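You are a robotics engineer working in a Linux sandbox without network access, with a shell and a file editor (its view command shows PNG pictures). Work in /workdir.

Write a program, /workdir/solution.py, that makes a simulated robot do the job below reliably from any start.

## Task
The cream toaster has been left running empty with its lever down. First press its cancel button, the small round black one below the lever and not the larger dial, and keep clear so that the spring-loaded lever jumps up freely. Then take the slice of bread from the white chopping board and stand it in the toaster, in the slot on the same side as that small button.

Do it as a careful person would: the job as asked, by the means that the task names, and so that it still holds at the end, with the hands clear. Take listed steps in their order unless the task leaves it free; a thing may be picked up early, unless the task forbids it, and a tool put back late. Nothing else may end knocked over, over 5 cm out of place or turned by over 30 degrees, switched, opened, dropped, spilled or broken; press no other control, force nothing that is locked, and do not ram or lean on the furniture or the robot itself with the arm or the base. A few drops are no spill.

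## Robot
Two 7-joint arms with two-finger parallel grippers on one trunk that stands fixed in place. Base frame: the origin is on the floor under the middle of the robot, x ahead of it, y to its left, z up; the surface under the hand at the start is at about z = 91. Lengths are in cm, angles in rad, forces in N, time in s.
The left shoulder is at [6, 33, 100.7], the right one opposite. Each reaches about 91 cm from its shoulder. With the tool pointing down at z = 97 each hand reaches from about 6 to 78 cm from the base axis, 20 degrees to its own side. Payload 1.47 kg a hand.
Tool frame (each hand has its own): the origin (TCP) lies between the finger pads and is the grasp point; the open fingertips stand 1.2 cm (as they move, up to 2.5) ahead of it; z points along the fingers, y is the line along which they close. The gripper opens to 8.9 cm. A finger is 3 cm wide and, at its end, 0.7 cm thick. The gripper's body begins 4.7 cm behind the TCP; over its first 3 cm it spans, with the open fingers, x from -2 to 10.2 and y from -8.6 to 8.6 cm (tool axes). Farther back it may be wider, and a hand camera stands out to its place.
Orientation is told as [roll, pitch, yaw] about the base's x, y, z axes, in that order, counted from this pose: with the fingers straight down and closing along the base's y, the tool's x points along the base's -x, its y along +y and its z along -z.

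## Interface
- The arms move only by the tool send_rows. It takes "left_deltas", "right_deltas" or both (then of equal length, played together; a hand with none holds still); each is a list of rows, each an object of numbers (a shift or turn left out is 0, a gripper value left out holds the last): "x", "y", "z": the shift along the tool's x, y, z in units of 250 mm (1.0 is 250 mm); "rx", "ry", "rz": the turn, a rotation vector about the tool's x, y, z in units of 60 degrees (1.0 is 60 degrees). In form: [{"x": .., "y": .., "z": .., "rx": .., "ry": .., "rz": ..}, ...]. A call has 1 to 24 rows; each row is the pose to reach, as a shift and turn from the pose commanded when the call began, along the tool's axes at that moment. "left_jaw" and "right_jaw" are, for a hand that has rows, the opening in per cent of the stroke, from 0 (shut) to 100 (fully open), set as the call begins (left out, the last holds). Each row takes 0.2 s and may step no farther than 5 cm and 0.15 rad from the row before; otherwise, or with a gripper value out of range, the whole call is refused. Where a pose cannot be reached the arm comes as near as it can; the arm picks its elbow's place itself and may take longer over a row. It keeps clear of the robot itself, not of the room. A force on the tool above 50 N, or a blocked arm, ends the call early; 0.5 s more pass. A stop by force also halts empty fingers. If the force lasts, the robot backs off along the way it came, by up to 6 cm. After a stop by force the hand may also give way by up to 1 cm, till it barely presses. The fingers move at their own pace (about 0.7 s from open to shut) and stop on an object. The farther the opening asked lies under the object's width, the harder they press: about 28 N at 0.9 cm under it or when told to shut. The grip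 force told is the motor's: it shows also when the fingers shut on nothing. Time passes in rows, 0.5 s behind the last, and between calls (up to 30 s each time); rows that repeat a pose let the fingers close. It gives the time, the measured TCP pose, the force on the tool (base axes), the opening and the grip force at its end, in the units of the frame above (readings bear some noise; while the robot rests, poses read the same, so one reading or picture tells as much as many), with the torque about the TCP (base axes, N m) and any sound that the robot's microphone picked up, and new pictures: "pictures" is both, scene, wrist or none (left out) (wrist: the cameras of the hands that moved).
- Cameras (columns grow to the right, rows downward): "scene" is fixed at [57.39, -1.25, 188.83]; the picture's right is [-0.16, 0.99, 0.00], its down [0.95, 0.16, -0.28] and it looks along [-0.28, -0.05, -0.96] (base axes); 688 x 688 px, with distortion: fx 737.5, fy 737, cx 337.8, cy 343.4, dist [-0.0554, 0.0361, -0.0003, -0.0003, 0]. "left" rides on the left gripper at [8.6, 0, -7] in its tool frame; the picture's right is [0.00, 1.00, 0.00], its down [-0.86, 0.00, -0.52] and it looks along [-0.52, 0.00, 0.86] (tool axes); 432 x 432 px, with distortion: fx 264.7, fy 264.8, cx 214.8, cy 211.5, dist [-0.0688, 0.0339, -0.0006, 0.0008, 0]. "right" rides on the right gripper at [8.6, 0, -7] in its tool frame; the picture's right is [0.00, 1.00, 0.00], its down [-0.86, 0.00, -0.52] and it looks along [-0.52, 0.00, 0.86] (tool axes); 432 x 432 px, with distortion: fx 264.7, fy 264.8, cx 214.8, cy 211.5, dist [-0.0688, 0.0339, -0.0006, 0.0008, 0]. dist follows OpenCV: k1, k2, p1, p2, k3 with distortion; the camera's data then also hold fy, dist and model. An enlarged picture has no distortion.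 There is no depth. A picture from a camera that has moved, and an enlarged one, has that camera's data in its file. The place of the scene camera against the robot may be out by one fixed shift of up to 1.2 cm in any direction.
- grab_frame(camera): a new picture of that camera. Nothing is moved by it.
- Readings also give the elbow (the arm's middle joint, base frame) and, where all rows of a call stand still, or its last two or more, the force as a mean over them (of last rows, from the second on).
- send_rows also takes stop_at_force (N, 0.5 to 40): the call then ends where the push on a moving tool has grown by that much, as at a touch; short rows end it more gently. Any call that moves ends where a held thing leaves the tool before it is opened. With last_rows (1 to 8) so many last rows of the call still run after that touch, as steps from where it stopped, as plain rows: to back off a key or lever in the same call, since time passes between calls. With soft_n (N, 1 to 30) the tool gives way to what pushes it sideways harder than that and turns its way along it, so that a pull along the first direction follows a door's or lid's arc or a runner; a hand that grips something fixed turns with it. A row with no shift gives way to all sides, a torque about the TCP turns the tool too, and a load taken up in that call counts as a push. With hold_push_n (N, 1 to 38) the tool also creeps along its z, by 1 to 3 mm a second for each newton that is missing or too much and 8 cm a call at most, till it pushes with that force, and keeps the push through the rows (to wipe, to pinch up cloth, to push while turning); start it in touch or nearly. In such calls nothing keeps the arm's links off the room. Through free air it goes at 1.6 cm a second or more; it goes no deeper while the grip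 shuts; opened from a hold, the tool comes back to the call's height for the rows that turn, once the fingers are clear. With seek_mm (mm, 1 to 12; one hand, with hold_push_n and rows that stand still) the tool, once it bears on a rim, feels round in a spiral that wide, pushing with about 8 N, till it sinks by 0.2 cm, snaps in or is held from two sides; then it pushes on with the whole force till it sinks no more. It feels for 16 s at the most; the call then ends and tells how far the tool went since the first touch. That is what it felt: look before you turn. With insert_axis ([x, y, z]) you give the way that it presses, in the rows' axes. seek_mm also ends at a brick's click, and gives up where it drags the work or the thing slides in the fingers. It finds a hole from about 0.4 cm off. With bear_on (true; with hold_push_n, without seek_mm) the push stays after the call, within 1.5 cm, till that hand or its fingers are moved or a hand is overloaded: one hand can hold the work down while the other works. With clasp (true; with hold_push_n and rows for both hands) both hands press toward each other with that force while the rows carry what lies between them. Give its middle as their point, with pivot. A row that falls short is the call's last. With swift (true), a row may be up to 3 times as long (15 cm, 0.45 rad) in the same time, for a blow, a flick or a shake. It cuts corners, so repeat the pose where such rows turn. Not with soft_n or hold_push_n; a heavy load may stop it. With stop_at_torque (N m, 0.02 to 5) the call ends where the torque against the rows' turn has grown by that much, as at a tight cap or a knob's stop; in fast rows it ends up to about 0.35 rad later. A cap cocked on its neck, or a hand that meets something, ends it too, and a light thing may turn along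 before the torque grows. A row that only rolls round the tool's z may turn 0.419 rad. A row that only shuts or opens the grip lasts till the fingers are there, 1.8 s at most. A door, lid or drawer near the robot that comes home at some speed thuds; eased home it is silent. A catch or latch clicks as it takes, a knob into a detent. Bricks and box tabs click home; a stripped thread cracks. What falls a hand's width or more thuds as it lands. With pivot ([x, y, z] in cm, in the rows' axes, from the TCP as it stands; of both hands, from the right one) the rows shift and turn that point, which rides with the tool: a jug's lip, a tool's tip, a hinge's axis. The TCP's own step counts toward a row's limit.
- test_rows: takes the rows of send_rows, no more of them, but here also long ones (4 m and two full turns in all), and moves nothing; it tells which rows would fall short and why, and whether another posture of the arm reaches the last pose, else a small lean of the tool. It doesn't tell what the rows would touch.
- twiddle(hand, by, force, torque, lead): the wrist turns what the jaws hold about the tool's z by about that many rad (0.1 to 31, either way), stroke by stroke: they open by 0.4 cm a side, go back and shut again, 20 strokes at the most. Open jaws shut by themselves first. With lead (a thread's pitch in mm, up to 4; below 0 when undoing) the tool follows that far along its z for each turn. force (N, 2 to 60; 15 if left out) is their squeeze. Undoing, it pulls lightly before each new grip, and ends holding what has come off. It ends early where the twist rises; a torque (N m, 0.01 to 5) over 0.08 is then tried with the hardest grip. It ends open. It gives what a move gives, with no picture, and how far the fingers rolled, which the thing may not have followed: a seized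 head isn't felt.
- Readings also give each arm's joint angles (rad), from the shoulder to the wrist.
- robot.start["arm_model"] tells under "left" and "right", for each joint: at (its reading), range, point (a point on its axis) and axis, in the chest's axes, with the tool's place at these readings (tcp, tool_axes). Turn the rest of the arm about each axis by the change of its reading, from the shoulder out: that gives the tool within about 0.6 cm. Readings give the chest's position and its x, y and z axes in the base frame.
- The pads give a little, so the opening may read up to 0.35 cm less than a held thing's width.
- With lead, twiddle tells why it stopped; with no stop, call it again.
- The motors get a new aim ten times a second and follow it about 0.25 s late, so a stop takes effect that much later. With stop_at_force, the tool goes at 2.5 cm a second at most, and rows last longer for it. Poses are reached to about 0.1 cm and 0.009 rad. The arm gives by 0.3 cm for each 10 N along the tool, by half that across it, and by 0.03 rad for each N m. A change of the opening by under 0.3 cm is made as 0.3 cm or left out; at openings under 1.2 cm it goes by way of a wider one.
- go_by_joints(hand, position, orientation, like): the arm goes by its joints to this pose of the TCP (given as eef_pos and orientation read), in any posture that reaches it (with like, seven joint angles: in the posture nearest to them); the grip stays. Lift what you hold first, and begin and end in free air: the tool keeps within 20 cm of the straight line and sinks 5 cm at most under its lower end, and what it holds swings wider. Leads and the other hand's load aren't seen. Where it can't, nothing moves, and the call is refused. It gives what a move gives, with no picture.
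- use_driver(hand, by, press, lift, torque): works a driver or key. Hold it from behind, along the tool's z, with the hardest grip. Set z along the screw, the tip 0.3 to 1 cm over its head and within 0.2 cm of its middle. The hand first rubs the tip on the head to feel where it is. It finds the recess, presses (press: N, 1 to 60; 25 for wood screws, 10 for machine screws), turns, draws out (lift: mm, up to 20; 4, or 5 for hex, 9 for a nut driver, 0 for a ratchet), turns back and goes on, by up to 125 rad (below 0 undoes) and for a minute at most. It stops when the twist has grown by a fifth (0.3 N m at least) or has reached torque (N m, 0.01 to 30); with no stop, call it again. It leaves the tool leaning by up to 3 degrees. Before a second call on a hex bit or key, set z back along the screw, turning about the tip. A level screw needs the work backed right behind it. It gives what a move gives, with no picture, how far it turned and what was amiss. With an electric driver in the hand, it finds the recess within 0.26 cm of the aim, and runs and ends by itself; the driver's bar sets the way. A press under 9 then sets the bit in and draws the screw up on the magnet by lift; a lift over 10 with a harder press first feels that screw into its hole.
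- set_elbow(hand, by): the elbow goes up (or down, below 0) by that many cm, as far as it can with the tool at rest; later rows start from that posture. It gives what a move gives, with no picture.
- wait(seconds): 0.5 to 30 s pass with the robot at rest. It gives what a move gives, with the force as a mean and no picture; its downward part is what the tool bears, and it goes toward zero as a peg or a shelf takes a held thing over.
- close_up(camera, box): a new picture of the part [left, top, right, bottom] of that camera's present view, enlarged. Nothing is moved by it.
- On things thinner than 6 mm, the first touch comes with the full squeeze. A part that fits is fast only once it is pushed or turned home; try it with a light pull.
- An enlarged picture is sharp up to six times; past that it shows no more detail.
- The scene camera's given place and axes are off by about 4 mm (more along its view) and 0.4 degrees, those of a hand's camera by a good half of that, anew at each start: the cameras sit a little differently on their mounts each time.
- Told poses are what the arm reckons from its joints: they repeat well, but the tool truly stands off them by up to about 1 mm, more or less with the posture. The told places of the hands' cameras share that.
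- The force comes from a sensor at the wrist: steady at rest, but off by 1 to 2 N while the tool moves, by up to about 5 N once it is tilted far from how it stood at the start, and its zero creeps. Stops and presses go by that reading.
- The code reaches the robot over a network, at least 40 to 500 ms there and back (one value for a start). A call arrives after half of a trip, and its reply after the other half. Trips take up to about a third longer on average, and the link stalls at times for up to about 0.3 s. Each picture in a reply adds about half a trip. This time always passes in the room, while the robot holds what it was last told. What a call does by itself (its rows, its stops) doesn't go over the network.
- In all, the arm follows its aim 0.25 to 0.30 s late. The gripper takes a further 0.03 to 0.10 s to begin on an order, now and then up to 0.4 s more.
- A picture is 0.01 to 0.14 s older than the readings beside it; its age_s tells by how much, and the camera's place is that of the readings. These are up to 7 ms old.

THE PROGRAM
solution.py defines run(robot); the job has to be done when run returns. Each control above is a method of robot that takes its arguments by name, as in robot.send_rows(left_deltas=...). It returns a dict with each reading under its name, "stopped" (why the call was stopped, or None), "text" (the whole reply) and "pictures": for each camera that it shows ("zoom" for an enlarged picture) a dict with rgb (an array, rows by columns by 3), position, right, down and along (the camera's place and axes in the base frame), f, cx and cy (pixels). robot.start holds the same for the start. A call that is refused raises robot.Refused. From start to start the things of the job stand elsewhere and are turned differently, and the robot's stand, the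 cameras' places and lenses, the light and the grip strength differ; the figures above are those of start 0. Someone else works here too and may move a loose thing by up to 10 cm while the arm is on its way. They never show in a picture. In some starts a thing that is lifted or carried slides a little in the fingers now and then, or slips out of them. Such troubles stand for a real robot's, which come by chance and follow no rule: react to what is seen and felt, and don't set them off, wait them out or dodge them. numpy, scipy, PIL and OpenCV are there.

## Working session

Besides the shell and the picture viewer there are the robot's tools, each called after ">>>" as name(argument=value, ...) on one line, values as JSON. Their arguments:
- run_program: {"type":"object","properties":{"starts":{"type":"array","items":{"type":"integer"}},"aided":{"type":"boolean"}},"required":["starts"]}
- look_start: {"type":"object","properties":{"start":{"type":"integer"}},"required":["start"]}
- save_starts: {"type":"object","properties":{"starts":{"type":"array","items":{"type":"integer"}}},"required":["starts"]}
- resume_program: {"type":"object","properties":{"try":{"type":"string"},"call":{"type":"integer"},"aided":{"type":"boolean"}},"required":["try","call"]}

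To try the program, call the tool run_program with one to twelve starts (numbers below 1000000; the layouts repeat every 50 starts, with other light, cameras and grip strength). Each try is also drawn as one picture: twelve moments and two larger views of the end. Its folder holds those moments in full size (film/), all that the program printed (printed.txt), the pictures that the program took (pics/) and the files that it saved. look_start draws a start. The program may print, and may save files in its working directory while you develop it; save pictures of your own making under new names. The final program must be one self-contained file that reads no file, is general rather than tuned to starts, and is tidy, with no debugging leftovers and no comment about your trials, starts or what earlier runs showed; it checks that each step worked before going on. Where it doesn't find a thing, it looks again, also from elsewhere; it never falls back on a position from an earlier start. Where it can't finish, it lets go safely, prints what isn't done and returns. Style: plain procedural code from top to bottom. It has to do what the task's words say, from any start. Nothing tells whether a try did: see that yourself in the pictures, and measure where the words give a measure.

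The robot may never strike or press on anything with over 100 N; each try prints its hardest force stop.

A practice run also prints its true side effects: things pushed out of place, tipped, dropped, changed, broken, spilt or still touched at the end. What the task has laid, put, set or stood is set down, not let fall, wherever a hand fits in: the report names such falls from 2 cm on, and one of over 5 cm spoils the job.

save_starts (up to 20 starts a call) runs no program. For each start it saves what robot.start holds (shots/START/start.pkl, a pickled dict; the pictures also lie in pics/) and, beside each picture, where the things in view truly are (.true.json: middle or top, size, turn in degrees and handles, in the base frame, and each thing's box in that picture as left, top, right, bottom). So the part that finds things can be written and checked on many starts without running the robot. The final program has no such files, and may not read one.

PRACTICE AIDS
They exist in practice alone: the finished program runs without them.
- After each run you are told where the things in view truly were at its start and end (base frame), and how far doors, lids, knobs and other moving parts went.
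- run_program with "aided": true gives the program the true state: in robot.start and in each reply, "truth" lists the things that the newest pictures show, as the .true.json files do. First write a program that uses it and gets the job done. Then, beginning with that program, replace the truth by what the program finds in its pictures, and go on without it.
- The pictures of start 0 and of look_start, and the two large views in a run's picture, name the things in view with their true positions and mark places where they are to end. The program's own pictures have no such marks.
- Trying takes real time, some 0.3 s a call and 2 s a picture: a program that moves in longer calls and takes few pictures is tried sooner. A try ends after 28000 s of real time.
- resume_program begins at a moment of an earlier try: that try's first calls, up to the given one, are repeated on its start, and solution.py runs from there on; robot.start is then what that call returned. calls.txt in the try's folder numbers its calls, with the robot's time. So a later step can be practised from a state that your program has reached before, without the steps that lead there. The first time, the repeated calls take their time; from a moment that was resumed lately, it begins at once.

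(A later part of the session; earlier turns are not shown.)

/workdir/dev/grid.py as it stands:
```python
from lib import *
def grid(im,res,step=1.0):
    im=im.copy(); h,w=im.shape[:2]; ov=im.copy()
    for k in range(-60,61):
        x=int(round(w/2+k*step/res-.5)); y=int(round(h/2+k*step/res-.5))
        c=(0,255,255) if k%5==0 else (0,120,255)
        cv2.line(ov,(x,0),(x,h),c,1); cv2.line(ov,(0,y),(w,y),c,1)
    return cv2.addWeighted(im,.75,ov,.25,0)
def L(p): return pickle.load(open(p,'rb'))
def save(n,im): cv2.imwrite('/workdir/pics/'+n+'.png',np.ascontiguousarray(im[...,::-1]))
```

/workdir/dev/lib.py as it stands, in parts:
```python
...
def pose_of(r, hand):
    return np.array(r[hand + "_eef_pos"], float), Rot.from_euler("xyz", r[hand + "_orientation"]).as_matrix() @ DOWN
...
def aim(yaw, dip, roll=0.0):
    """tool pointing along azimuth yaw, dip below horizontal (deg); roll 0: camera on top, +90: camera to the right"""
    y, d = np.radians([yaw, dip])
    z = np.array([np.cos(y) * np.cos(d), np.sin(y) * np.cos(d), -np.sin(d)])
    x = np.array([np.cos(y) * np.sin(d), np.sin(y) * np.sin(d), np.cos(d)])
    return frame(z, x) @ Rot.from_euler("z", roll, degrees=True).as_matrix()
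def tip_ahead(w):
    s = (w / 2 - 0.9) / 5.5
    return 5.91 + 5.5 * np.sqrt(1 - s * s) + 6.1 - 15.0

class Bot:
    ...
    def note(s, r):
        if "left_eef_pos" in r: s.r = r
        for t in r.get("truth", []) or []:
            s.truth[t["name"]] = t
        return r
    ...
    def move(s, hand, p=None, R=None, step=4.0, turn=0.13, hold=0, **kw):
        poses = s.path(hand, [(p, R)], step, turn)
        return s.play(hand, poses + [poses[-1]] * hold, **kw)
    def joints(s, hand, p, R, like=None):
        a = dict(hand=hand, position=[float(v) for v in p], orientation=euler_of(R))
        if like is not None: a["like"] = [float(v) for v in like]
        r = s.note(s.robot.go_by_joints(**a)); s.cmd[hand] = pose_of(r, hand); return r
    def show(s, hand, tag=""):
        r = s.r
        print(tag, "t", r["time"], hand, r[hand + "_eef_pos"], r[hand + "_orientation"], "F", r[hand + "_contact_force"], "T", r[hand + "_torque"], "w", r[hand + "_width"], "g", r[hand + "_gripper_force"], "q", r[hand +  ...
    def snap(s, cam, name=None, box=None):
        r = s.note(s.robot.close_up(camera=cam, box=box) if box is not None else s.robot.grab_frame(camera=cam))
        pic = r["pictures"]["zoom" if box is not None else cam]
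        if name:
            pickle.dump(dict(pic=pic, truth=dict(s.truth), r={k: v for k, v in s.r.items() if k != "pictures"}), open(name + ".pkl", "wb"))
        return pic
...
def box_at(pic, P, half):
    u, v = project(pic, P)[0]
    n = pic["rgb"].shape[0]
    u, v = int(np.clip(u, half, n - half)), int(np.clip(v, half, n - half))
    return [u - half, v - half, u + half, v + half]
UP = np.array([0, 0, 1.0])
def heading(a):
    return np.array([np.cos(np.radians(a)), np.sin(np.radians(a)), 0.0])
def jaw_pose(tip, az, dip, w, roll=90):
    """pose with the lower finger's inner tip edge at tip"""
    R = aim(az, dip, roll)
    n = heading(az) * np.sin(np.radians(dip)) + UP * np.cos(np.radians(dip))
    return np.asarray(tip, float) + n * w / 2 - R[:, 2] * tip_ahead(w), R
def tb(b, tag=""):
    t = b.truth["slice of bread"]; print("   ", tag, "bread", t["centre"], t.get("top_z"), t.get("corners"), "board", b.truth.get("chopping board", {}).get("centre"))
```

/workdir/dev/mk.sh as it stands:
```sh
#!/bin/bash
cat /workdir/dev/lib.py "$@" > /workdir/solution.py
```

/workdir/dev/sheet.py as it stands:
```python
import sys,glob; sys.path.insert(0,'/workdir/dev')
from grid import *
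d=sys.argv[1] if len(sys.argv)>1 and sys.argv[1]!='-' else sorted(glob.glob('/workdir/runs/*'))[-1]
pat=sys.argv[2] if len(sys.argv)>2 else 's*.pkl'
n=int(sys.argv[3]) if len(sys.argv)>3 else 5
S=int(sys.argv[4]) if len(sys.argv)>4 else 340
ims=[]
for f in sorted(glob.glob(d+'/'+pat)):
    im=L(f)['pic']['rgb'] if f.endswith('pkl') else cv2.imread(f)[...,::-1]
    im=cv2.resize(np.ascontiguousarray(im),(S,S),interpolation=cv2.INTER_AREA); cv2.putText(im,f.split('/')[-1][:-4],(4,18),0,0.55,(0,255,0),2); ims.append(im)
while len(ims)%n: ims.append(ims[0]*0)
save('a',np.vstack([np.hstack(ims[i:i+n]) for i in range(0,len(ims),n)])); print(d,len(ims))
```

```bash
cd /workdir; cat >> dev/lib.py <<'E'
_k = [0]
def look(b, tag, hand="right", half=110, other=None):
    p, R = pose_of(b.r, hand)
    r = b.robot.close_up(camera=hand, box=[215 - half, 250 - half, 215 + half, 250 + half]); b.note(r)
    cv2.imwrite("s%02d_%s.png" % (_k[0], tag), r["pictures"]["zoom"]["rgb"][..., ::-1])
    if other:
        pic = b.snap(other)
        pic = b.snap(other, None, box_at(pic, p + 4 * R[:, 2], 60))
        cv2.imwrite("s%02d_%s_o.png" % (_k[0], tag), pic["rgb"][..., ::-1])
    _k[0] += 1
    r = b.r; t = b.truth.get("slice of bread", {})
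    print("%-10s" % tag, r[hand + "_eef_pos"], "F", r[hand + "_contact_force"], "w", r[hand + "_width"], "g", r[hand + "_gripper_force"], "| bread", t.get("centre"), t.get("top_z"))
E
sed -i 's/print("  !", hand, "stopped:", r\["stopped"\], "off %.2f" % off, .*/print("  !", hand, "stopped:", (r["stopped"] or "")[:70], "off %.2f" % off, [l[:150] for l in r["text"].split("\\n") if not l.startswith(("left_", "right_", "chest", "time", "stopped")) and "joints allow" not in l])/' dev/lib.py
cat > dev/e5.py <<'E'

def run(robot):
    b = Bot(robot)
    br = np.array(b.truth["slice of bread"]["centre"])
    az = 90; u = heading(az); v = heading(az - 90)
    b.move("left", [27, 2, 106], aim(-25, 55, 180)); b.show("left")
    e = br - 5.0 * u + 2.0 * v; e[2] = 91.9
    b.joints("right", *jaw_pose(e - u + 12 * UP, az, 50, 2.5), like=[0, 0, 0, 2.3, 0.6, 1.2, -0.5]); b.show("right")
    for dip, w0 in ((45, 2.0), (55, 2.6), (65, 3.6)):
        b.snap("right")
        br = np.array(b.truth["slice of bread"]["centre"])
        e = br - 5.0 * u + 2.0 * v; e[2] = 91.9
        h = 0.7 * np.cos(np.radians(dip)) + 0.1
        tip = e + h * UP
        b.move("right", *jaw_pose(tip - 0.5 * u + 2 * UP, az, dip, w0), jaw=w0)
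        b.move("right", *jaw_pose(tip - 0.5 * u, az, dip, w0), step=0.5)
        b.move("right", *jaw_pose(tip + 0.1 * u, az, dip, w0), step=0.3); look(b, "at%d" % dip, other="left")
        w1 = (1.3 - h - 0.25) / np.cos(np.radians(dip))
        b.move("right", *jaw_pose(tip + 0.1 * u, az, dip, w1), jaw=w1, hold=3); look(b, "touch", other="left")
        w2 = 0.8
        b.move("right", *jaw_pose(tip + 0.1 * u + (w1 - w2) * (u * np.sin(np.radians(dip)) + UP * np.cos(np.radians(dip))), az, dip, w2), jaw=w2, hold=3); look(b, "pinch", other="left")
        p, R = b.cmd["right"]
        b.move("right", p + 3 * UP + 0.5 * u, step=0.5); look(b, "lift", other="left")
        b.move("right", p, step=0.5)
        b.move("right", p - 0.5 * u + 0.3 * UP, jaw=3, hold=3)
        b.move("right", p - 3 * u + 3 * UP); look(b, "after", other="left")
E
dev/mk.sh dev/e5.py
```

```text
(no output)
```

>>> run_program(starts=[6], aided=true)

```text
start 6: the program ran to its end; ended at 63 s after 77 calls; force stops 0; side effects: none; picture: runs/008_start6/film.png
truly, at the start (base frame, cm): toaster cancel button middle [44.5, 23.0, 94.8], slid to -0.0 (shut 0.0, open 0.2); slice of bread middle [47.6, -5.9, 92.6]; left toaster slot top [58.2, 22.8, 95.5], turned 0.0 degrees; toaster browning dial middle [44.1, 17.0, 94.8], turned to 100.0 degrees (shut 0.0, open 250.0); chopping board middle [57.5, -5.9, 91.4], turned 87.0 degrees; toaster lever middle [55.1, 20.0, 96.1], slid to 7.52 (shut 0.0, open 7.6); toaster middle [58.2, 20.0, 100.5], turned -90.0 degrees
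truly, at the end (base frame, cm): slice of bread middle [47.5, -5.0, 92.6]; left toaster slot top [58.2, 22.8, 95.5], turned 0.0 degrees; chopping board middle [57.5, -5.9, 91.4], turned 87.0 degrees; toaster browning dial middle [44.1, 17.0, 94.8], turned to 100.0 degrees (shut 0.0, open 250.0); toaster lever middle [55.1, 20.0, 96.1], slid to 7.52 (shut 0.0, open 7.6); toaster middle [58.2, 20.0, 100.5], turned -90.0 degrees
truly, parts that move: toaster cancel button slides from 0 (shut) to 2 (open) mm: -0 at the start, -0 to -0 on the way, -0 at the end; toaster browning dial turns from 0 (shut) to 250 (open) degrees: 100 at the start, 100 to 100 on the way, 100 at the end; toaster lever slides from 0 (shut) to 76 (open) mm: 75.2 at the start, 75.2 to 75.2 on the way, 75.2 at the end
 t 2.3 left [26.98, 2.04, 106.0] [-0.002, -0.606, -0.435] F [0.1, -0.1, 0.0] T [-0.01, 0.0, 0.0] w 8.87 g 0.0 q [1.152, -0.73, 0.007, 2.587, -0.508, 0.873, -2.169]
 t 5.7 right [49.59, -12.58, 106.6] [-0.698, -0.005, -3.14] F [0.6, 0.7, -0.1] T [-0.07, 0.06, 0.09] w 8.87 g 0.0 q [-0.14, -0.124, 0.265, 2.033, 0.775, 1.244, -0.141]
at45       [49.69, -11.81, 94.99] F [0.5, 0.4, 0.0] w 2.0 g 0.1 | bread [47.6, -5.9, 92.6] 93.2
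touch      [49.71, -12.23, 94.52] F [0.5, 0.4, -0.2] w 0.59 g 0.1 | bread [47.6, -5.6, 92.6] 93.2
pinch      [49.65, -12.37, 94.52] F [0.6, 0.5, 0.0] w 0.79 g 0.0 | bread [47.6, -5.6, 92.6] 93.2
lift       [49.68, -11.88, 97.42] F [0.4, 0.5, -0.1] w 0.79 g 0.0 | bread [47.6, -5.6, 92.6] 93.2
after      [49.6, -15.4, 97.45] F [0.6, 0.4, -0.4] w 3.01 g 0.0 | bread [47.6, -5.6, 92.6] 93.2
at55       [49.69, -10.86, 95.19] F [0.4, 0.1, 0.0] w 2.59 g 0.0 | bread [47.6, -5.6, 92.6] 93.2
touch      [49.65, -11.49, 94.74] F [0.4, 0.7, 0.4] w 1.01 g 0.6 | bread [47.5, -5.2, 92.6] 93.2
pinch      [49.65, -11.48, 94.76] F [0.4, 0.8, 0.3] w 0.79 g 0.2 | bread [47.5, -5.2, 92.6] 93.2
lift       [49.66, -10.98, 97.85] F [0.6, 0.4, -0.5] w 0.79 g 0.0 | bread [47.5, -5.2, 92.6] 93.2
after      [49.61, -14.46, 97.75] F [0.9, 0.3, -0.1] w 3.01 g 0.0 | bread [47.5, -5.2, 92.6] 93.2
at65       [49.61, -9.48, 95.28] F [0.6, 0.1, 0.0] w 3.6 g 0.1 | bread [47.5, -5.2, 92.6] 93.2
touch      [49.59, -10.44, 94.96] F [0.6, 0.5, 0.4] w 1.51 g 0.1 | bread [47.5, -5.3, 92.6] 93.2
pinch      [49.6, -10.13, 95.06] F [0.9, 0.0, 0.1] w 0.85 g 0.9 | bread [47.4, -5.0, 92.6] 93.3
  ! right stopped: stopped in row 7 (right hand): the held thing left the tool; the comma off 0.11 []
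lift       [49.59, -9.6, 97.98] F [0.7, 0.3, -0.6] w 0.79 g 0.1 | bread [47.5, -5.0, 92.6] 93.3
after      [49.48, -13.09, 98.0] F [0.8, -0.4, -0.3] w 3.01 g 0.0 | bread [47.5, -5.0, 92.6] 93.2
```

```bash
cd /workdir; python3 dev/sheet.py - 's??_*.png' 6 300
```

```text
/workdir/runs/008_start6 30
```

View /workdir/pics/a.png

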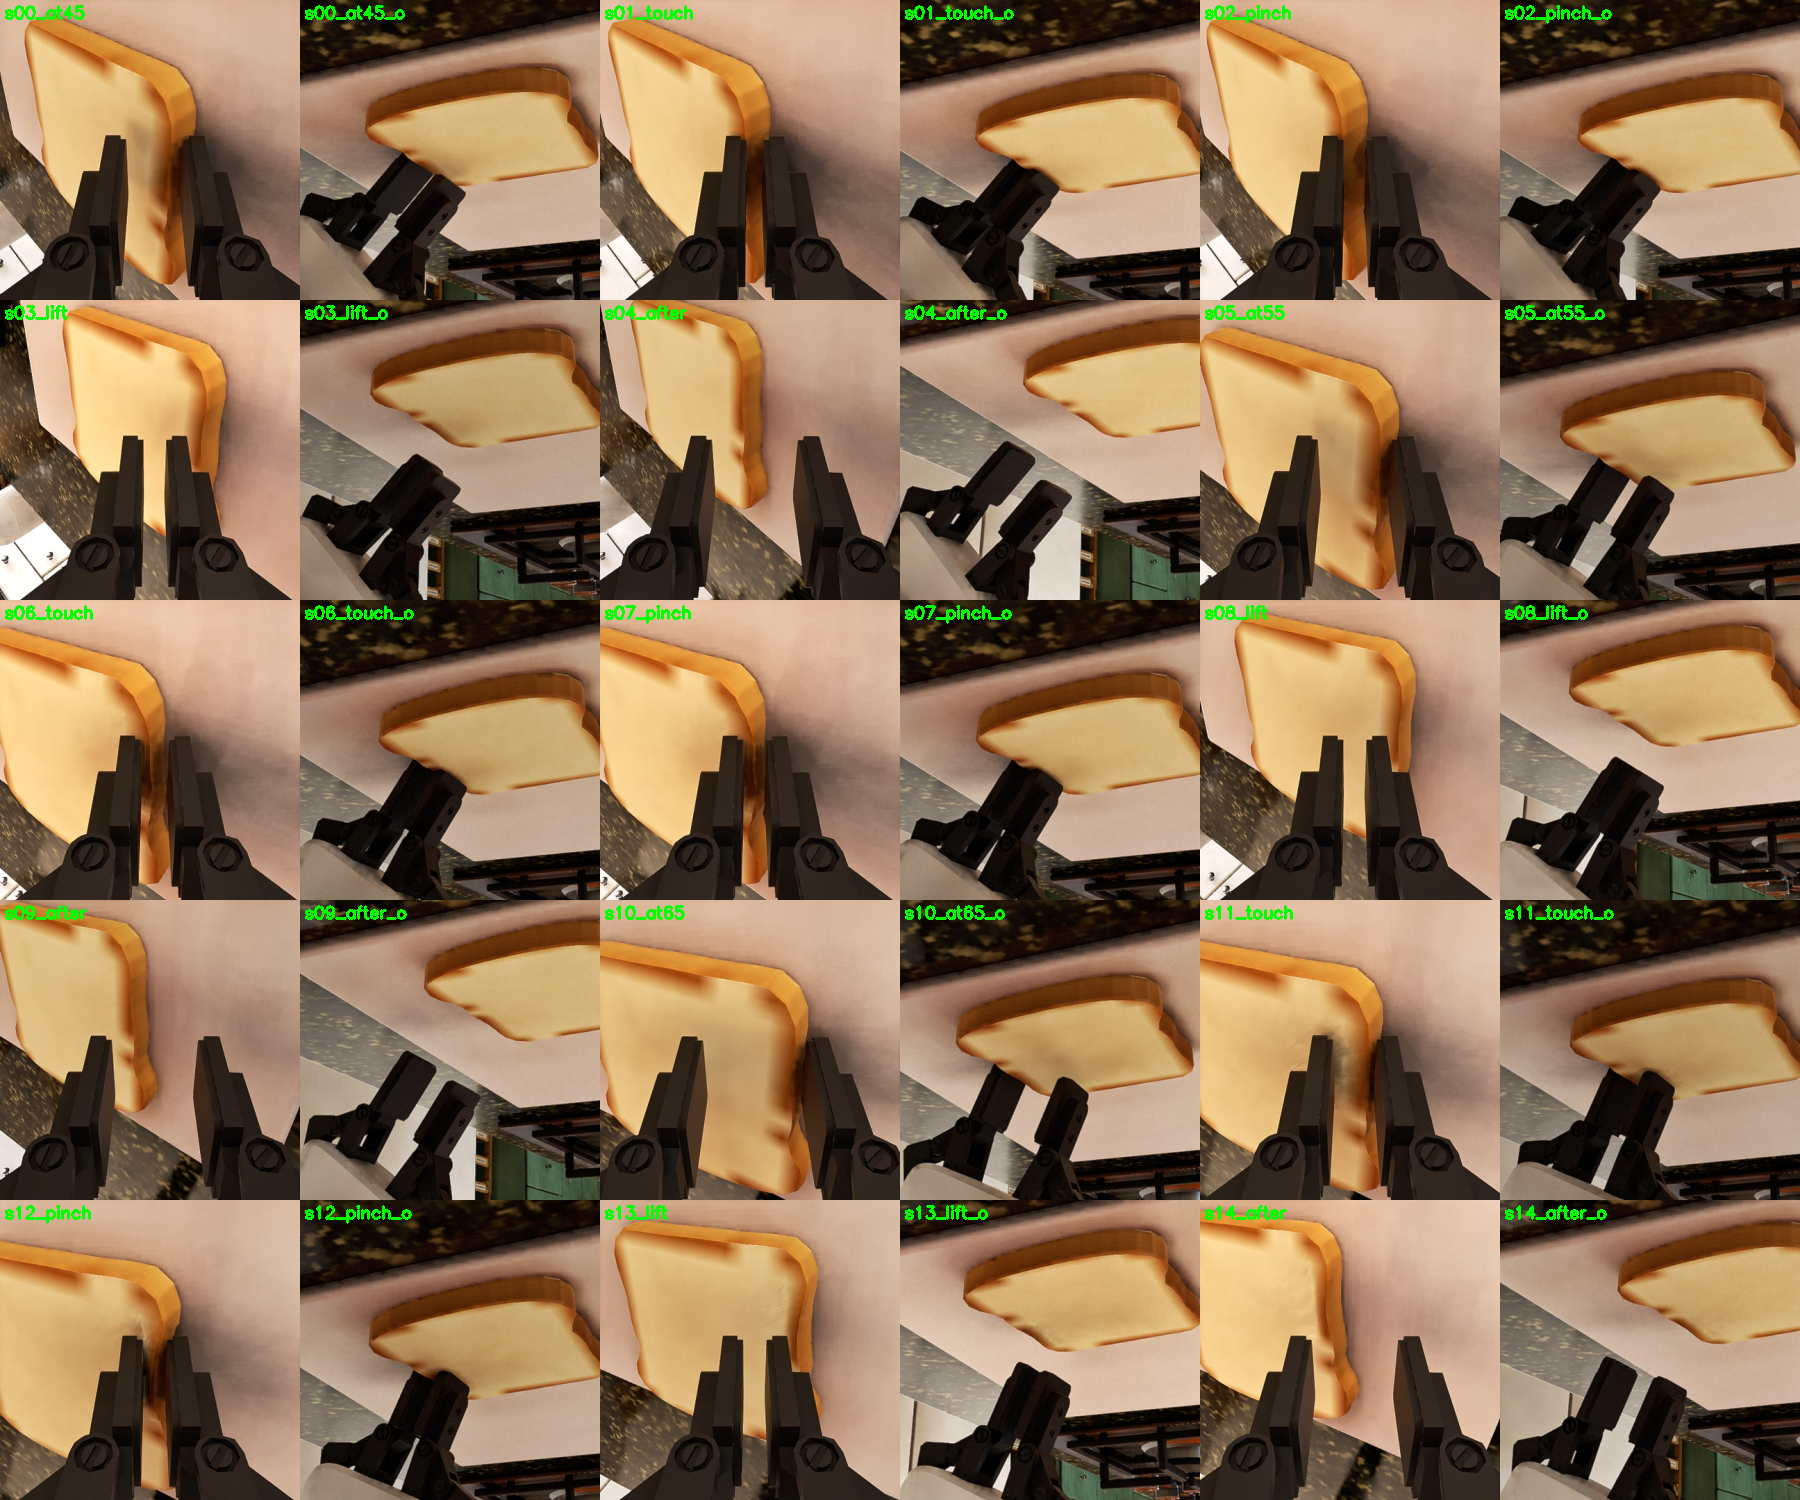

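```bash
cd /workdir; cat > dev/e6.py <<'E'

def run(robot):
    b = Bot(robot)
    br = np.array(b.truth["slice of bread"]["centre"]); bo = np.array(b.truth["chopping board"]["centre"])
    az = 87; u = heading(az); v = heading(az - 90)
    b.move("left", [27, -4, 106], aim(-35, 55, 180)); b.show("left")
    edge = (bo - 12.5 * u) @ u
    shift = (edge - 2.5) - (br @ u - 5.0)
    e = br + 5.0 * u + 0.7 * v; e[2] = 91.9 + 0.35
    b.joints("right", *jaw_pose(e + 1.5 * u + 15 * UP, az, 80, 0), like=[0, 0, 0, 2.3, 0.2, 1.2, 0.2]); b.show("right")
    b.move("right", *jaw_pose(e + 2 * u + 2 * UP, az, 80, 0), jaw=0)
    b.move("right", *jaw_pose(e + 2 * u + 0.15 * UP, az, 80, 0), step=0.7); look(b, "behind", other="left")
    b.move("right", *jaw_pose(e + (0.7 + shift) * u + 0.15 * UP, az, 80, 0), step=0.8); look(b, "pushed", other="left"); tb(b)
    b.move("right", b.cmd["right"][0] + u + 5 * UP)
    br = np.array(b.truth["slice of bread"]["centre"])
    e = br - 5.0 * u + 1.5 * v; e[2] = 91
    w = 3.0; dip = 35
    b.move("right", *jaw_pose(e - 1.5 * u + UP * 5, az, dip, w), jaw=w); b.show("right")
    b.move("right", *jaw_pose(e - 1.2 * u + UP * 1.2, az, dip, w))
    b.move("right", *jaw_pose(e - 1.2 * u + UP * 0.2, az, dip, w), step=0.1, stop_at_force=2.0)
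    p, R = pose_of(b.r, "right")
    p0, _ = jaw_pose(e - 1.2 * u, az, dip, w)
    print("tip height at touch", (p - p0)[2])
    look(b, "floor", other="left")
E
dev/mk.sh dev/e6.py
```

```text
(no output)
```

>>> run_program(starts=[6], aided=true)

```text
start 6: the program ran to its end; ended at 23 s after 18 calls; force stops 0; side effects: none; picture: runs/009_start6/film.png
truly, at the start (base frame, cm): toaster cancel button middle [44.5, 23.0, 94.8], slid to -0.0 (shut 0.0, open 0.2); slice of bread middle [47.6, -5.9, 92.6]; left toaster slot top [58.2, 22.8, 95.5], turned 0.0 degrees; toaster browning dial middle [44.1, 17.0, 94.8], turned to 100.0 degrees (shut 0.0, open 250.0); chopping board middle [57.5, -5.9, 91.4], turned 87.0 degrees; toaster lever middle [55.1, 20.0, 96.1], slid to 7.52 (shut 0.0, open 7.6); toaster middle [58.2, 20.0, 100.5], turned -90.0 degrees
truly, at the end (base frame, cm): slice of bread middle [45.8, -14.9, 92.5]; left toaster slot top [58.2, 22.8, 95.5], turned 0.0 degrees; chopping board middle [57.5, -5.9, 91.4], turned 87.0 degrees; toaster browning dial middle [44.1, 17.0, 94.8], turned to 100.0 degrees (shut 0.0, open 250.0); toaster lever middle [55.1, 20.0, 96.1], slid to 7.52 (shut 0.0, open 7.6); toaster middle [58.2, 20.0, 100.5], turned -90.0 degrees
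truly, parts that move: toaster cancel button slides from 0 (shut) to 2 (open) mm: -0 at the start, -0 to -0 on the way, -0 at the end; toaster browning dial turns from 0 (shut) to 250 (open) degrees: 100 at the start, 100 to 100 on the way, 100 at the end; toaster lever slides from 0 (shut) to 76 (open) mm: 75.2 at the start, 75.2 to 75.2 on the way, 75.2 at the end
 t 2.7 left [27.0, -4.01, 106.01] [0.0, -0.607, -0.613] F [-0.2, 0.0, 0.2] T [0.0, -0.01, 0.01] w 8.87 g 0.0 q [1.21, -0.555, -0.033, 2.489, -0.499, 0.738, -2.285]
 t 6.9 right [48.65, 0.11, 109.69] [-0.171, 0.002, 3.088] F [0.4, 0.2, -0.2] T [-0.02, 0.05, 0.01] w 8.87 g 0.2 q [0.529, 0.126, 0.08, 1.552, 0.127, 1.36, 0.642]
behind     [48.57, 0.71, 94.74] F [0.2, 0.2, -0.3] w 0.0 g 22.5 | bread [47.6, -5.9, 92.6] 93.2
pushed     [48.06, -10.06, 94.73] F [0.4, 0.5, 0.3] w 0.0 g 23.1 | bread [45.8, -15.0, 92.5] 93.2
     bread [45.8, -15.0, 92.5] 93.2 [[39.7, -18.0, 92.5], [49.6, -20.7, 92.8], [52.0, -12.1, 92.2], [42.9, -8.8, 92.2]] board [57.5, -5.9, 91.4]
 t 18.8 right [46.83, -22.54, 98.57] [-0.967, -0.004, 3.089] F [0.8, 0.3, 0.2] T [-0.04, 0.08, 0.14] w 3.01 g 0.1 q [0.222, -0.108, -0.412, 2.311, 0.962, 1.299, -0.59]
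  ! right stopped: stopped in row 6 (right hand): the force on the tool changed by as muc off 0.54 []
tip height at touch 0.730422854973213
floor      [46.86, -22.28, 94.38] F [0.6, 0.4, 0.5] w 2.95 g 0.0 | bread [45.8, -14.9, 92.5] 93.2
```

```bash
cd /workdir; python3 dev/sheet.py - 's??_*.png' 6 300
```

```text
/workdir/runs/009_start6 6
```

View /workdir/pics/a.png

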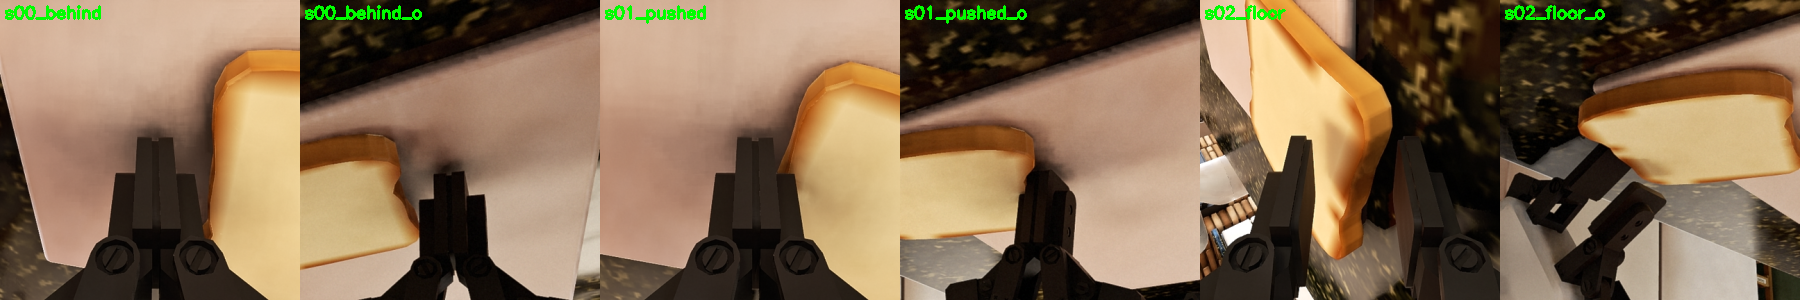

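```bash
cd /workdir; cat > dev/e7.py <<'E'

def run(robot):
    b = Bot(robot)
    br = np.array(b.truth["slice of bread"]["centre"]); bo = np.array(b.truth["chopping board"]["centre"])
    az = 87; u = heading(az); v = heading(az - 90)
    b.move("left", [27, -4, 106], aim(-35, 55, 180))
    R = aim(az, 90, 90); w = 4.0
    b.joints("right", br + 15 * UP, R, like=[0, 0, 0, 2.3, 0.2, 1.2, 0.2]); b.show("right")
    sgn = -1
    for sink in (0.05, 0.15, 0.25, 0.35):
        br = np.array(b.truth["slice of bread"]["centre"])
        p = np.array([br[0], br[1], 93.2 + tip_ahead(w) - sink])
        b.move("right", p + UP, R, jaw=w); f0 = np.array(b.note(robot.wait(seconds=0.6))["right_contact_force"])
        b.move("right", p, R, step=0.4); f1 = np.array(b.note(robot.wait(seconds=0.6))["right_contact_force"])
        b.move("right", p + sgn * 6 * u, R, step=0.8); f2 = np.array(b.note(robot.wait(seconds=0.6))["right_contact_force"])
        print("sink", sink, b.r["right_eef_pos"][2] - p[2], (f1 - f0).round(2), (f2 - f0).round(2))
        b.move("right", b.cmd["right"][0] + 4 * UP); look(b, "sink%d" % (100 * sink), other="left"); tb(b)
        if np.linalg.norm(np.array(b.truth["slice of bread"]["centre"]) - br) > 3: sgn = -sgn
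E
dev/mk.sh dev/e7.py
```

```text
(no output)
```

>>> run_program(starts=[6], aided=true)

```text
start 6: the program ran to its end; ended at 50 s after 42 calls; force stops 0; side effects: none; picture: runs/010_start6/film.png
truly, at the start (base frame, cm): toaster cancel button middle [44.5, 23.0, 94.8], slid to -0.0 (shut 0.0, open 0.2); slice of bread middle [47.6, -5.9, 92.6]; left toaster slot top [58.2, 22.8, 95.5], turned 0.0 degrees; toaster browning dial middle [44.1, 17.0, 94.8], turned to 100.0 degrees (shut 0.0, open 250.0); chopping board middle [57.5, -5.9, 91.4], turned 87.0 degrees; toaster lever middle [55.1, 20.0, 96.1], slid to 7.52 (shut 0.0, open 7.6); toaster middle [58.2, 20.0, 100.5], turned -90.0 degrees
truly, at the end (base frame, cm): slice of bread middle [47.6, -4.9, 92.6]; left toaster slot top [58.2, 22.8, 95.5], turned 0.0 degrees; chopping board middle [57.5, -5.9, 91.4], turned 87.0 degrees; toaster browning dial middle [44.1, 17.0, 94.8], turned to 100.0 degrees (shut 0.0, open 250.0); toaster lever middle [55.1, 20.0, 96.1], slid to 7.52 (shut 0.0, open 7.6); toaster middle [58.2, 20.0, 100.5], turned -90.0 degrees
truly, parts that move: toaster cancel button slides from 0 (shut) to 2 (open) mm: -0 at the start, -0 to -0 on the way, -0 at the end; toaster browning dial turns from 0 (shut) to 250 (open) degrees: 100 at the start, 100 to 100 on the way, 100 at the end; toaster lever slides from 0 (shut) to 76 (open) mm: 75.2 at the start, 75.2 to 75.2 on the way, 75.2 at the end
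 t 6.9 right [47.59, -5.92, 107.6] [-0.003, 0.002, 3.091] F [0.4, -0.2, -0.1] T [0.04, 0.06, 0.0] w 8.87 g 0.2 q [0.478, 0.058, 0.103, 1.662, -0.005, 1.419, 0.63]
sink 0.05 0.011122565877002444 [0.  0.1 0.5] [-0.1  0.3  0.5]
sink5      [47.24, -11.93, 99.57] F [0.4, 0.0, -0.2] w 3.96 g 0.0 | bread [47.3, -10.7, 92.6] 93.2
     bread [47.3, -10.7, 92.6] 93.2 [[42.8, -5.7, 92.2], [42.4, -15.5, 92.6], [52.7, -15.0, 93.0], [52.4, -6.1, 92.2]] board [57.5, -5.9, 91.4]
sink 0.15 0.0511225658770087 [-0.1  0.1  1.4] [ 0.3 -0.1  0.9]
sink15     [47.56, -4.76, 99.36] F [0.2, 0.0, -0.7] w 3.96 g 0.0 | bread [47.7, -4.8, 92.6] 93.2
     bread [47.7, -4.8, 92.6] 93.2 [[43.1, 0.2, 92.9], [42.8, -9.6, 92.6], [53.1, -9.2, 92.1], [52.8, -0.2, 92.9]] board [57.5, -5.9, 91.4]
sink 0.25 0.0611225658769996 [0.3 0.2 1.2] [0.3 0.7 0.9]
sink25     [47.31, -10.85, 99.39] F [0.4, 0.2, -0.6] w 3.96 g 0.1 | bread [47.3, -10.7, 92.6] 93.2
     bread [47.3, -10.7, 92.6] 93.2 [[42.8, -5.7, 92.2], [42.4, -15.5, 92.6], [52.7, -15.1, 92.1], [52.4, -6.2, 92.9]] board [57.5, -5.9, 91.4]
sink 0.35 0.051122565876994486 [-0.3 -0.1  2.2] [ 0.1 -1.   1.8]
sink35     [47.59, -4.7, 99.23] F [0.5, -0.1, -0.4] w 3.96 g 0.0 | bread [47.6, -4.9, 92.6] 93.2
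     bread [47.6, -4.9, 92.6] 93.2 [[43.1, 0.1, 92.2], [42.7, -9.7, 92.6], [53.0, -9.3, 92.1], [52.8, -0.4, 92.2]] board [57.5, -5.9, 91.4]
```

```bash
cd /workdir; python3 dev/sheet.py - 's??_*.png' 4 430
```

```text
/workdir/runs/010_start6 8
```

View /workdir/pics/a.png

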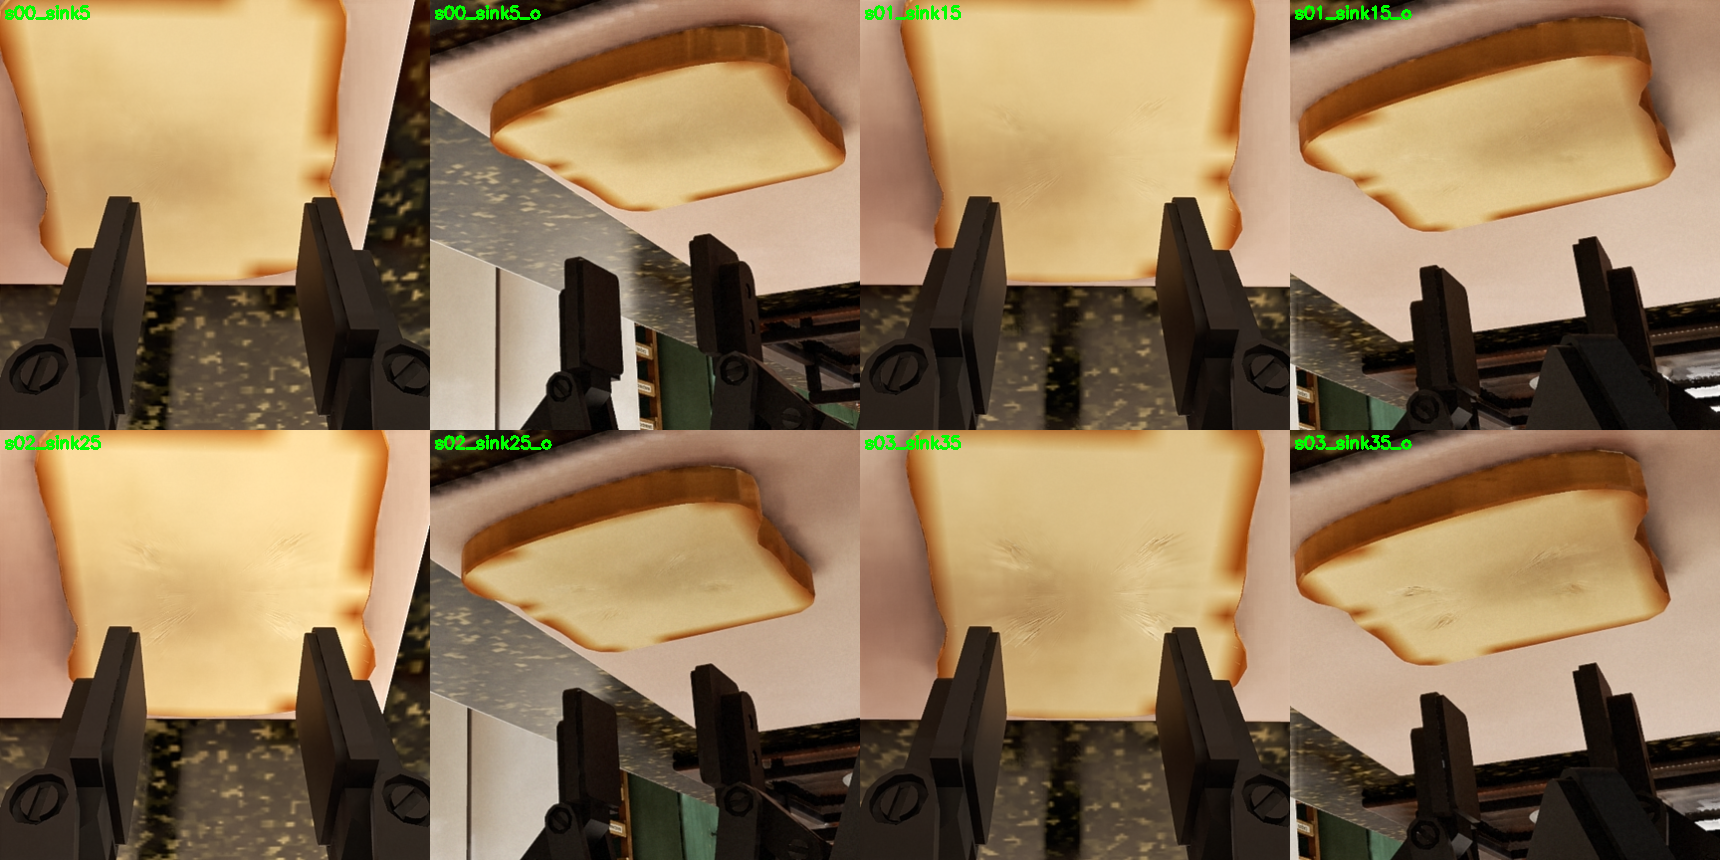

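```bash
cd /workdir; cat > dev/e8.py <<'E'

def run(robot):
    b = Bot(robot)
    br = np.array(b.truth["slice of bread"]["centre"]); bo = np.array(b.truth["chopping board"]["centre"])
    az = 90; u = heading(az); v = heading(az - 90)
    b.move("left", [27, -4, 106], aim(-35, 55, 180))
    R = aim(az, 90, 90); w = 3.0
    edge = (bo - 12.5 * heading(87)) @ u + 0.5
    shift = (edge - 2.2) - (br @ u - 5.0)
    b.joints("right", br + 15 * UP, R, like=[0, 0, 0, 2.3, 0.2, 1.2, 0.2])
    p = np.array([br[0], br[1] + 1.5, 93.2 + tip_ahead(w) - 0.2])
    b.move("right", p + UP, R, jaw=w)
    b.move("right", p, R, step=0.4)
    b.move("right", p + shift * u, R, step=1.0)
    b.move("right", b.cmd["right"][0] + 4 * UP, pictures="wrist"); tb(b)
    br = np.array(b.truth["slice of bread"]["centre"])
    e = br - 5.0 * u + 1.5 * v; e[2] = 91
    w = 3.0; dip = 34
    b.move("right", *jaw_pose(e - 1.5 * u + UP * 5, az, dip, w), jaw=w); b.show("right")
    b.move("right", *jaw_pose(e - 1.2 * u + UP * 1.2, az, dip, w))
    b.move("right", *jaw_pose(e - 1.2 * u + UP * 0.2, az, dip, w), step=0.1, stop_at_force=2.0)
    p, R = pose_of(b.r, "right")
    p0, _ = jaw_pose(e - 1.2 * u, az, dip, w)
    h = (p - p0)[2]
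    print("tip height at touch", h)
    look(b, "floor", other="left")
    tip = e + h * UP + 0.9 * u
    b.move("right", *jaw_pose(tip, az, dip, w), step=0.4); look(b, "under", other="left")
    for w in (2.0, 1.3, 0.9, 0.6):
        b.move("right", *jaw_pose(tip + (3 - max(w, 1.3)) * 0.3 * UP, az, dip, w), jaw=w, hold=3); look(b, "w%d" % (10 * w), other="left")
    tip = tip + 0.5 * UP
    b.move("right", *jaw_pose(tip + 2 * UP + 0.3 * u, az, dip, w), step=0.5); look(b, "lift2", other="left")
    b.move("right", *jaw_pose(tip + 5 * UP + 2 * u, az, 55, w), step=0.6, turn=0.06); look(b, "lift5", other="left")
    b.move("right", *jaw_pose(tip + 9 * UP + 6 * u, az, 85, w), step=0.6, turn=0.06); look(b, "lift9", other="left")
    b.move("right", *jaw_pose(tip + 13 * UP + 7 * u, az, 90, w), step=0.6, turn=0.06); look(b, "lift13", other="left")
E
dev/mk.sh dev/e8.py
```

```text
(no output)
```

>>> run_program(starts=[6], aided=true)

```text
start 6: the program ran to its end; ended at 47 s after 48 calls; force stops 0; side effects: bread slice1 is still touched; picture: runs/011_start6/film.png
truly, at the start (base frame, cm): toaster cancel button middle [44.5, 23.0, 94.8], slid to -0.0 (shut 0.0, open 0.2); slice of bread middle [47.6, -5.9, 92.6]; left toaster slot top [58.2, 22.8, 95.5], turned 0.0 degrees; toaster browning dial middle [44.1, 17.0, 94.8], turned to 100.0 degrees (shut 0.0, open 250.0); chopping board middle [57.5, -5.9, 91.4], turned 87.0 degrees; toaster lever middle [55.1, 20.0, 96.1], slid to 7.52 (shut 0.0, open 7.6); toaster middle [58.2, 20.0, 100.5], turned -90.0 degrees
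truly, at the end (base frame, cm): slice of bread middle [48.0, -11.4, 100.6]; left toaster slot top [58.2, 22.8, 95.5], turned 0.0 degrees; chopping board middle [57.5, -5.9, 91.4], turned 87.0 degrees; toaster browning dial middle [44.1, 17.0, 94.8], turned to 100.0 degrees (shut 0.0, open 250.0); toaster middle [58.2, 20.0, 100.5], turned -90.0 degrees; toaster lever middle [55.1, 20.0, 96.1], slid to 7.52 (shut 0.0, open 7.6)
truly, parts that move: toaster cancel button slides from 0 (shut) to 2 (open) mm: -0 at the start, -0 to -0 on the way, -0 at the end; toaster browning dial turns from 0 (shut) to 250 (open) degrees: 100 at the start, 100 to 100 on the way, 100 at the end; toaster lever slides from 0 (shut) to 76 (open) mm: 75.2 at the start, 75.2 to 75.2 on the way, 75.2 at the end
     bread [47.6, -14.9, 92.5] 93.2 [[43.0, -9.9, 92.9], [42.6, -19.6, 92.4], [52.9, -19.3, 93.0], [52.7, -10.3, 92.9]] board [57.5, -5.9, 91.4]
 t 15.9 right [49.1, -22.64, 98.74] [-0.978, 0.007, 3.14] F [0.7, 0.4, 0.0] T [-0.04, 0.06, 0.1] w 3.01 g 0.0 q [0.304, 0.0, -0.506, 2.196, 0.977, 1.374, -0.634]
  ! right stopped: stopped in row 8 (right hand): the force on the tool changed by as muc off 0.54 []
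tip height at touch 0.7412250873737776
floor      [49.07, -22.33, 94.37] F [0.6, 0.9, 0.7] w 2.95 g 0.1 | bread [47.6, -14.9, 92.5] 93.2
under      [49.11, -20.27, 94.38] F [0.3, -0.1, -0.3] w 3.01 g 0.1 | bread [47.6, -14.8, 92.6] 93.2
w20        [49.09, -20.57, 94.25] F [0.4, 0.5, -0.3] w 2.0 g 0.1 | bread [47.5, -14.5, 92.6] 93.2
w13        [49.13, -20.72, 94.16] F [0.6, 0.3, -0.3] w 1.28 g 0.0 | bread [47.5, -14.4, 92.6] 93.3
w9         [49.06, -20.84, 94.05] F [0.5, 0.3, 0.0] w 0.85 g 1.1 | bread [47.5, -14.4, 92.6] 93.3
w6         [49.1, -20.9, 93.88] F [0.5, 0.6, 0.6] w 0.2 g 11.2 | bread [47.5, -14.6, 92.6] 93.3
lift2      [49.09, -20.58, 95.92] F [0.7, 0.4, -0.5] w 0.16 g 11.0 | bread [47.6, -14.5, 93.1] 95.0
lift5      [49.12, -18.21, 99.51] F [0.3, 0.2, -0.3] w 0.16 g 11.0 | bread [47.6, -13.7, 94.5] 98.1
lift9      [49.11, -12.91, 103.75] F [0.3, 0.4, -0.8] w 0.16 g 10.6 | bread [47.7, -11.5, 97.0] 102.1
lift13     [49.11, -11.74, 107.72] F [0.1, 0.2, -0.8] w 0.16 g 11.0 | bread [48.0, -11.1, 100.7] 106.0
```

```bash
cd /workdir; python3 dev/sheet.py - 's??_*.png' 6 300
```

```text
/workdir/runs/011_start6 24
```

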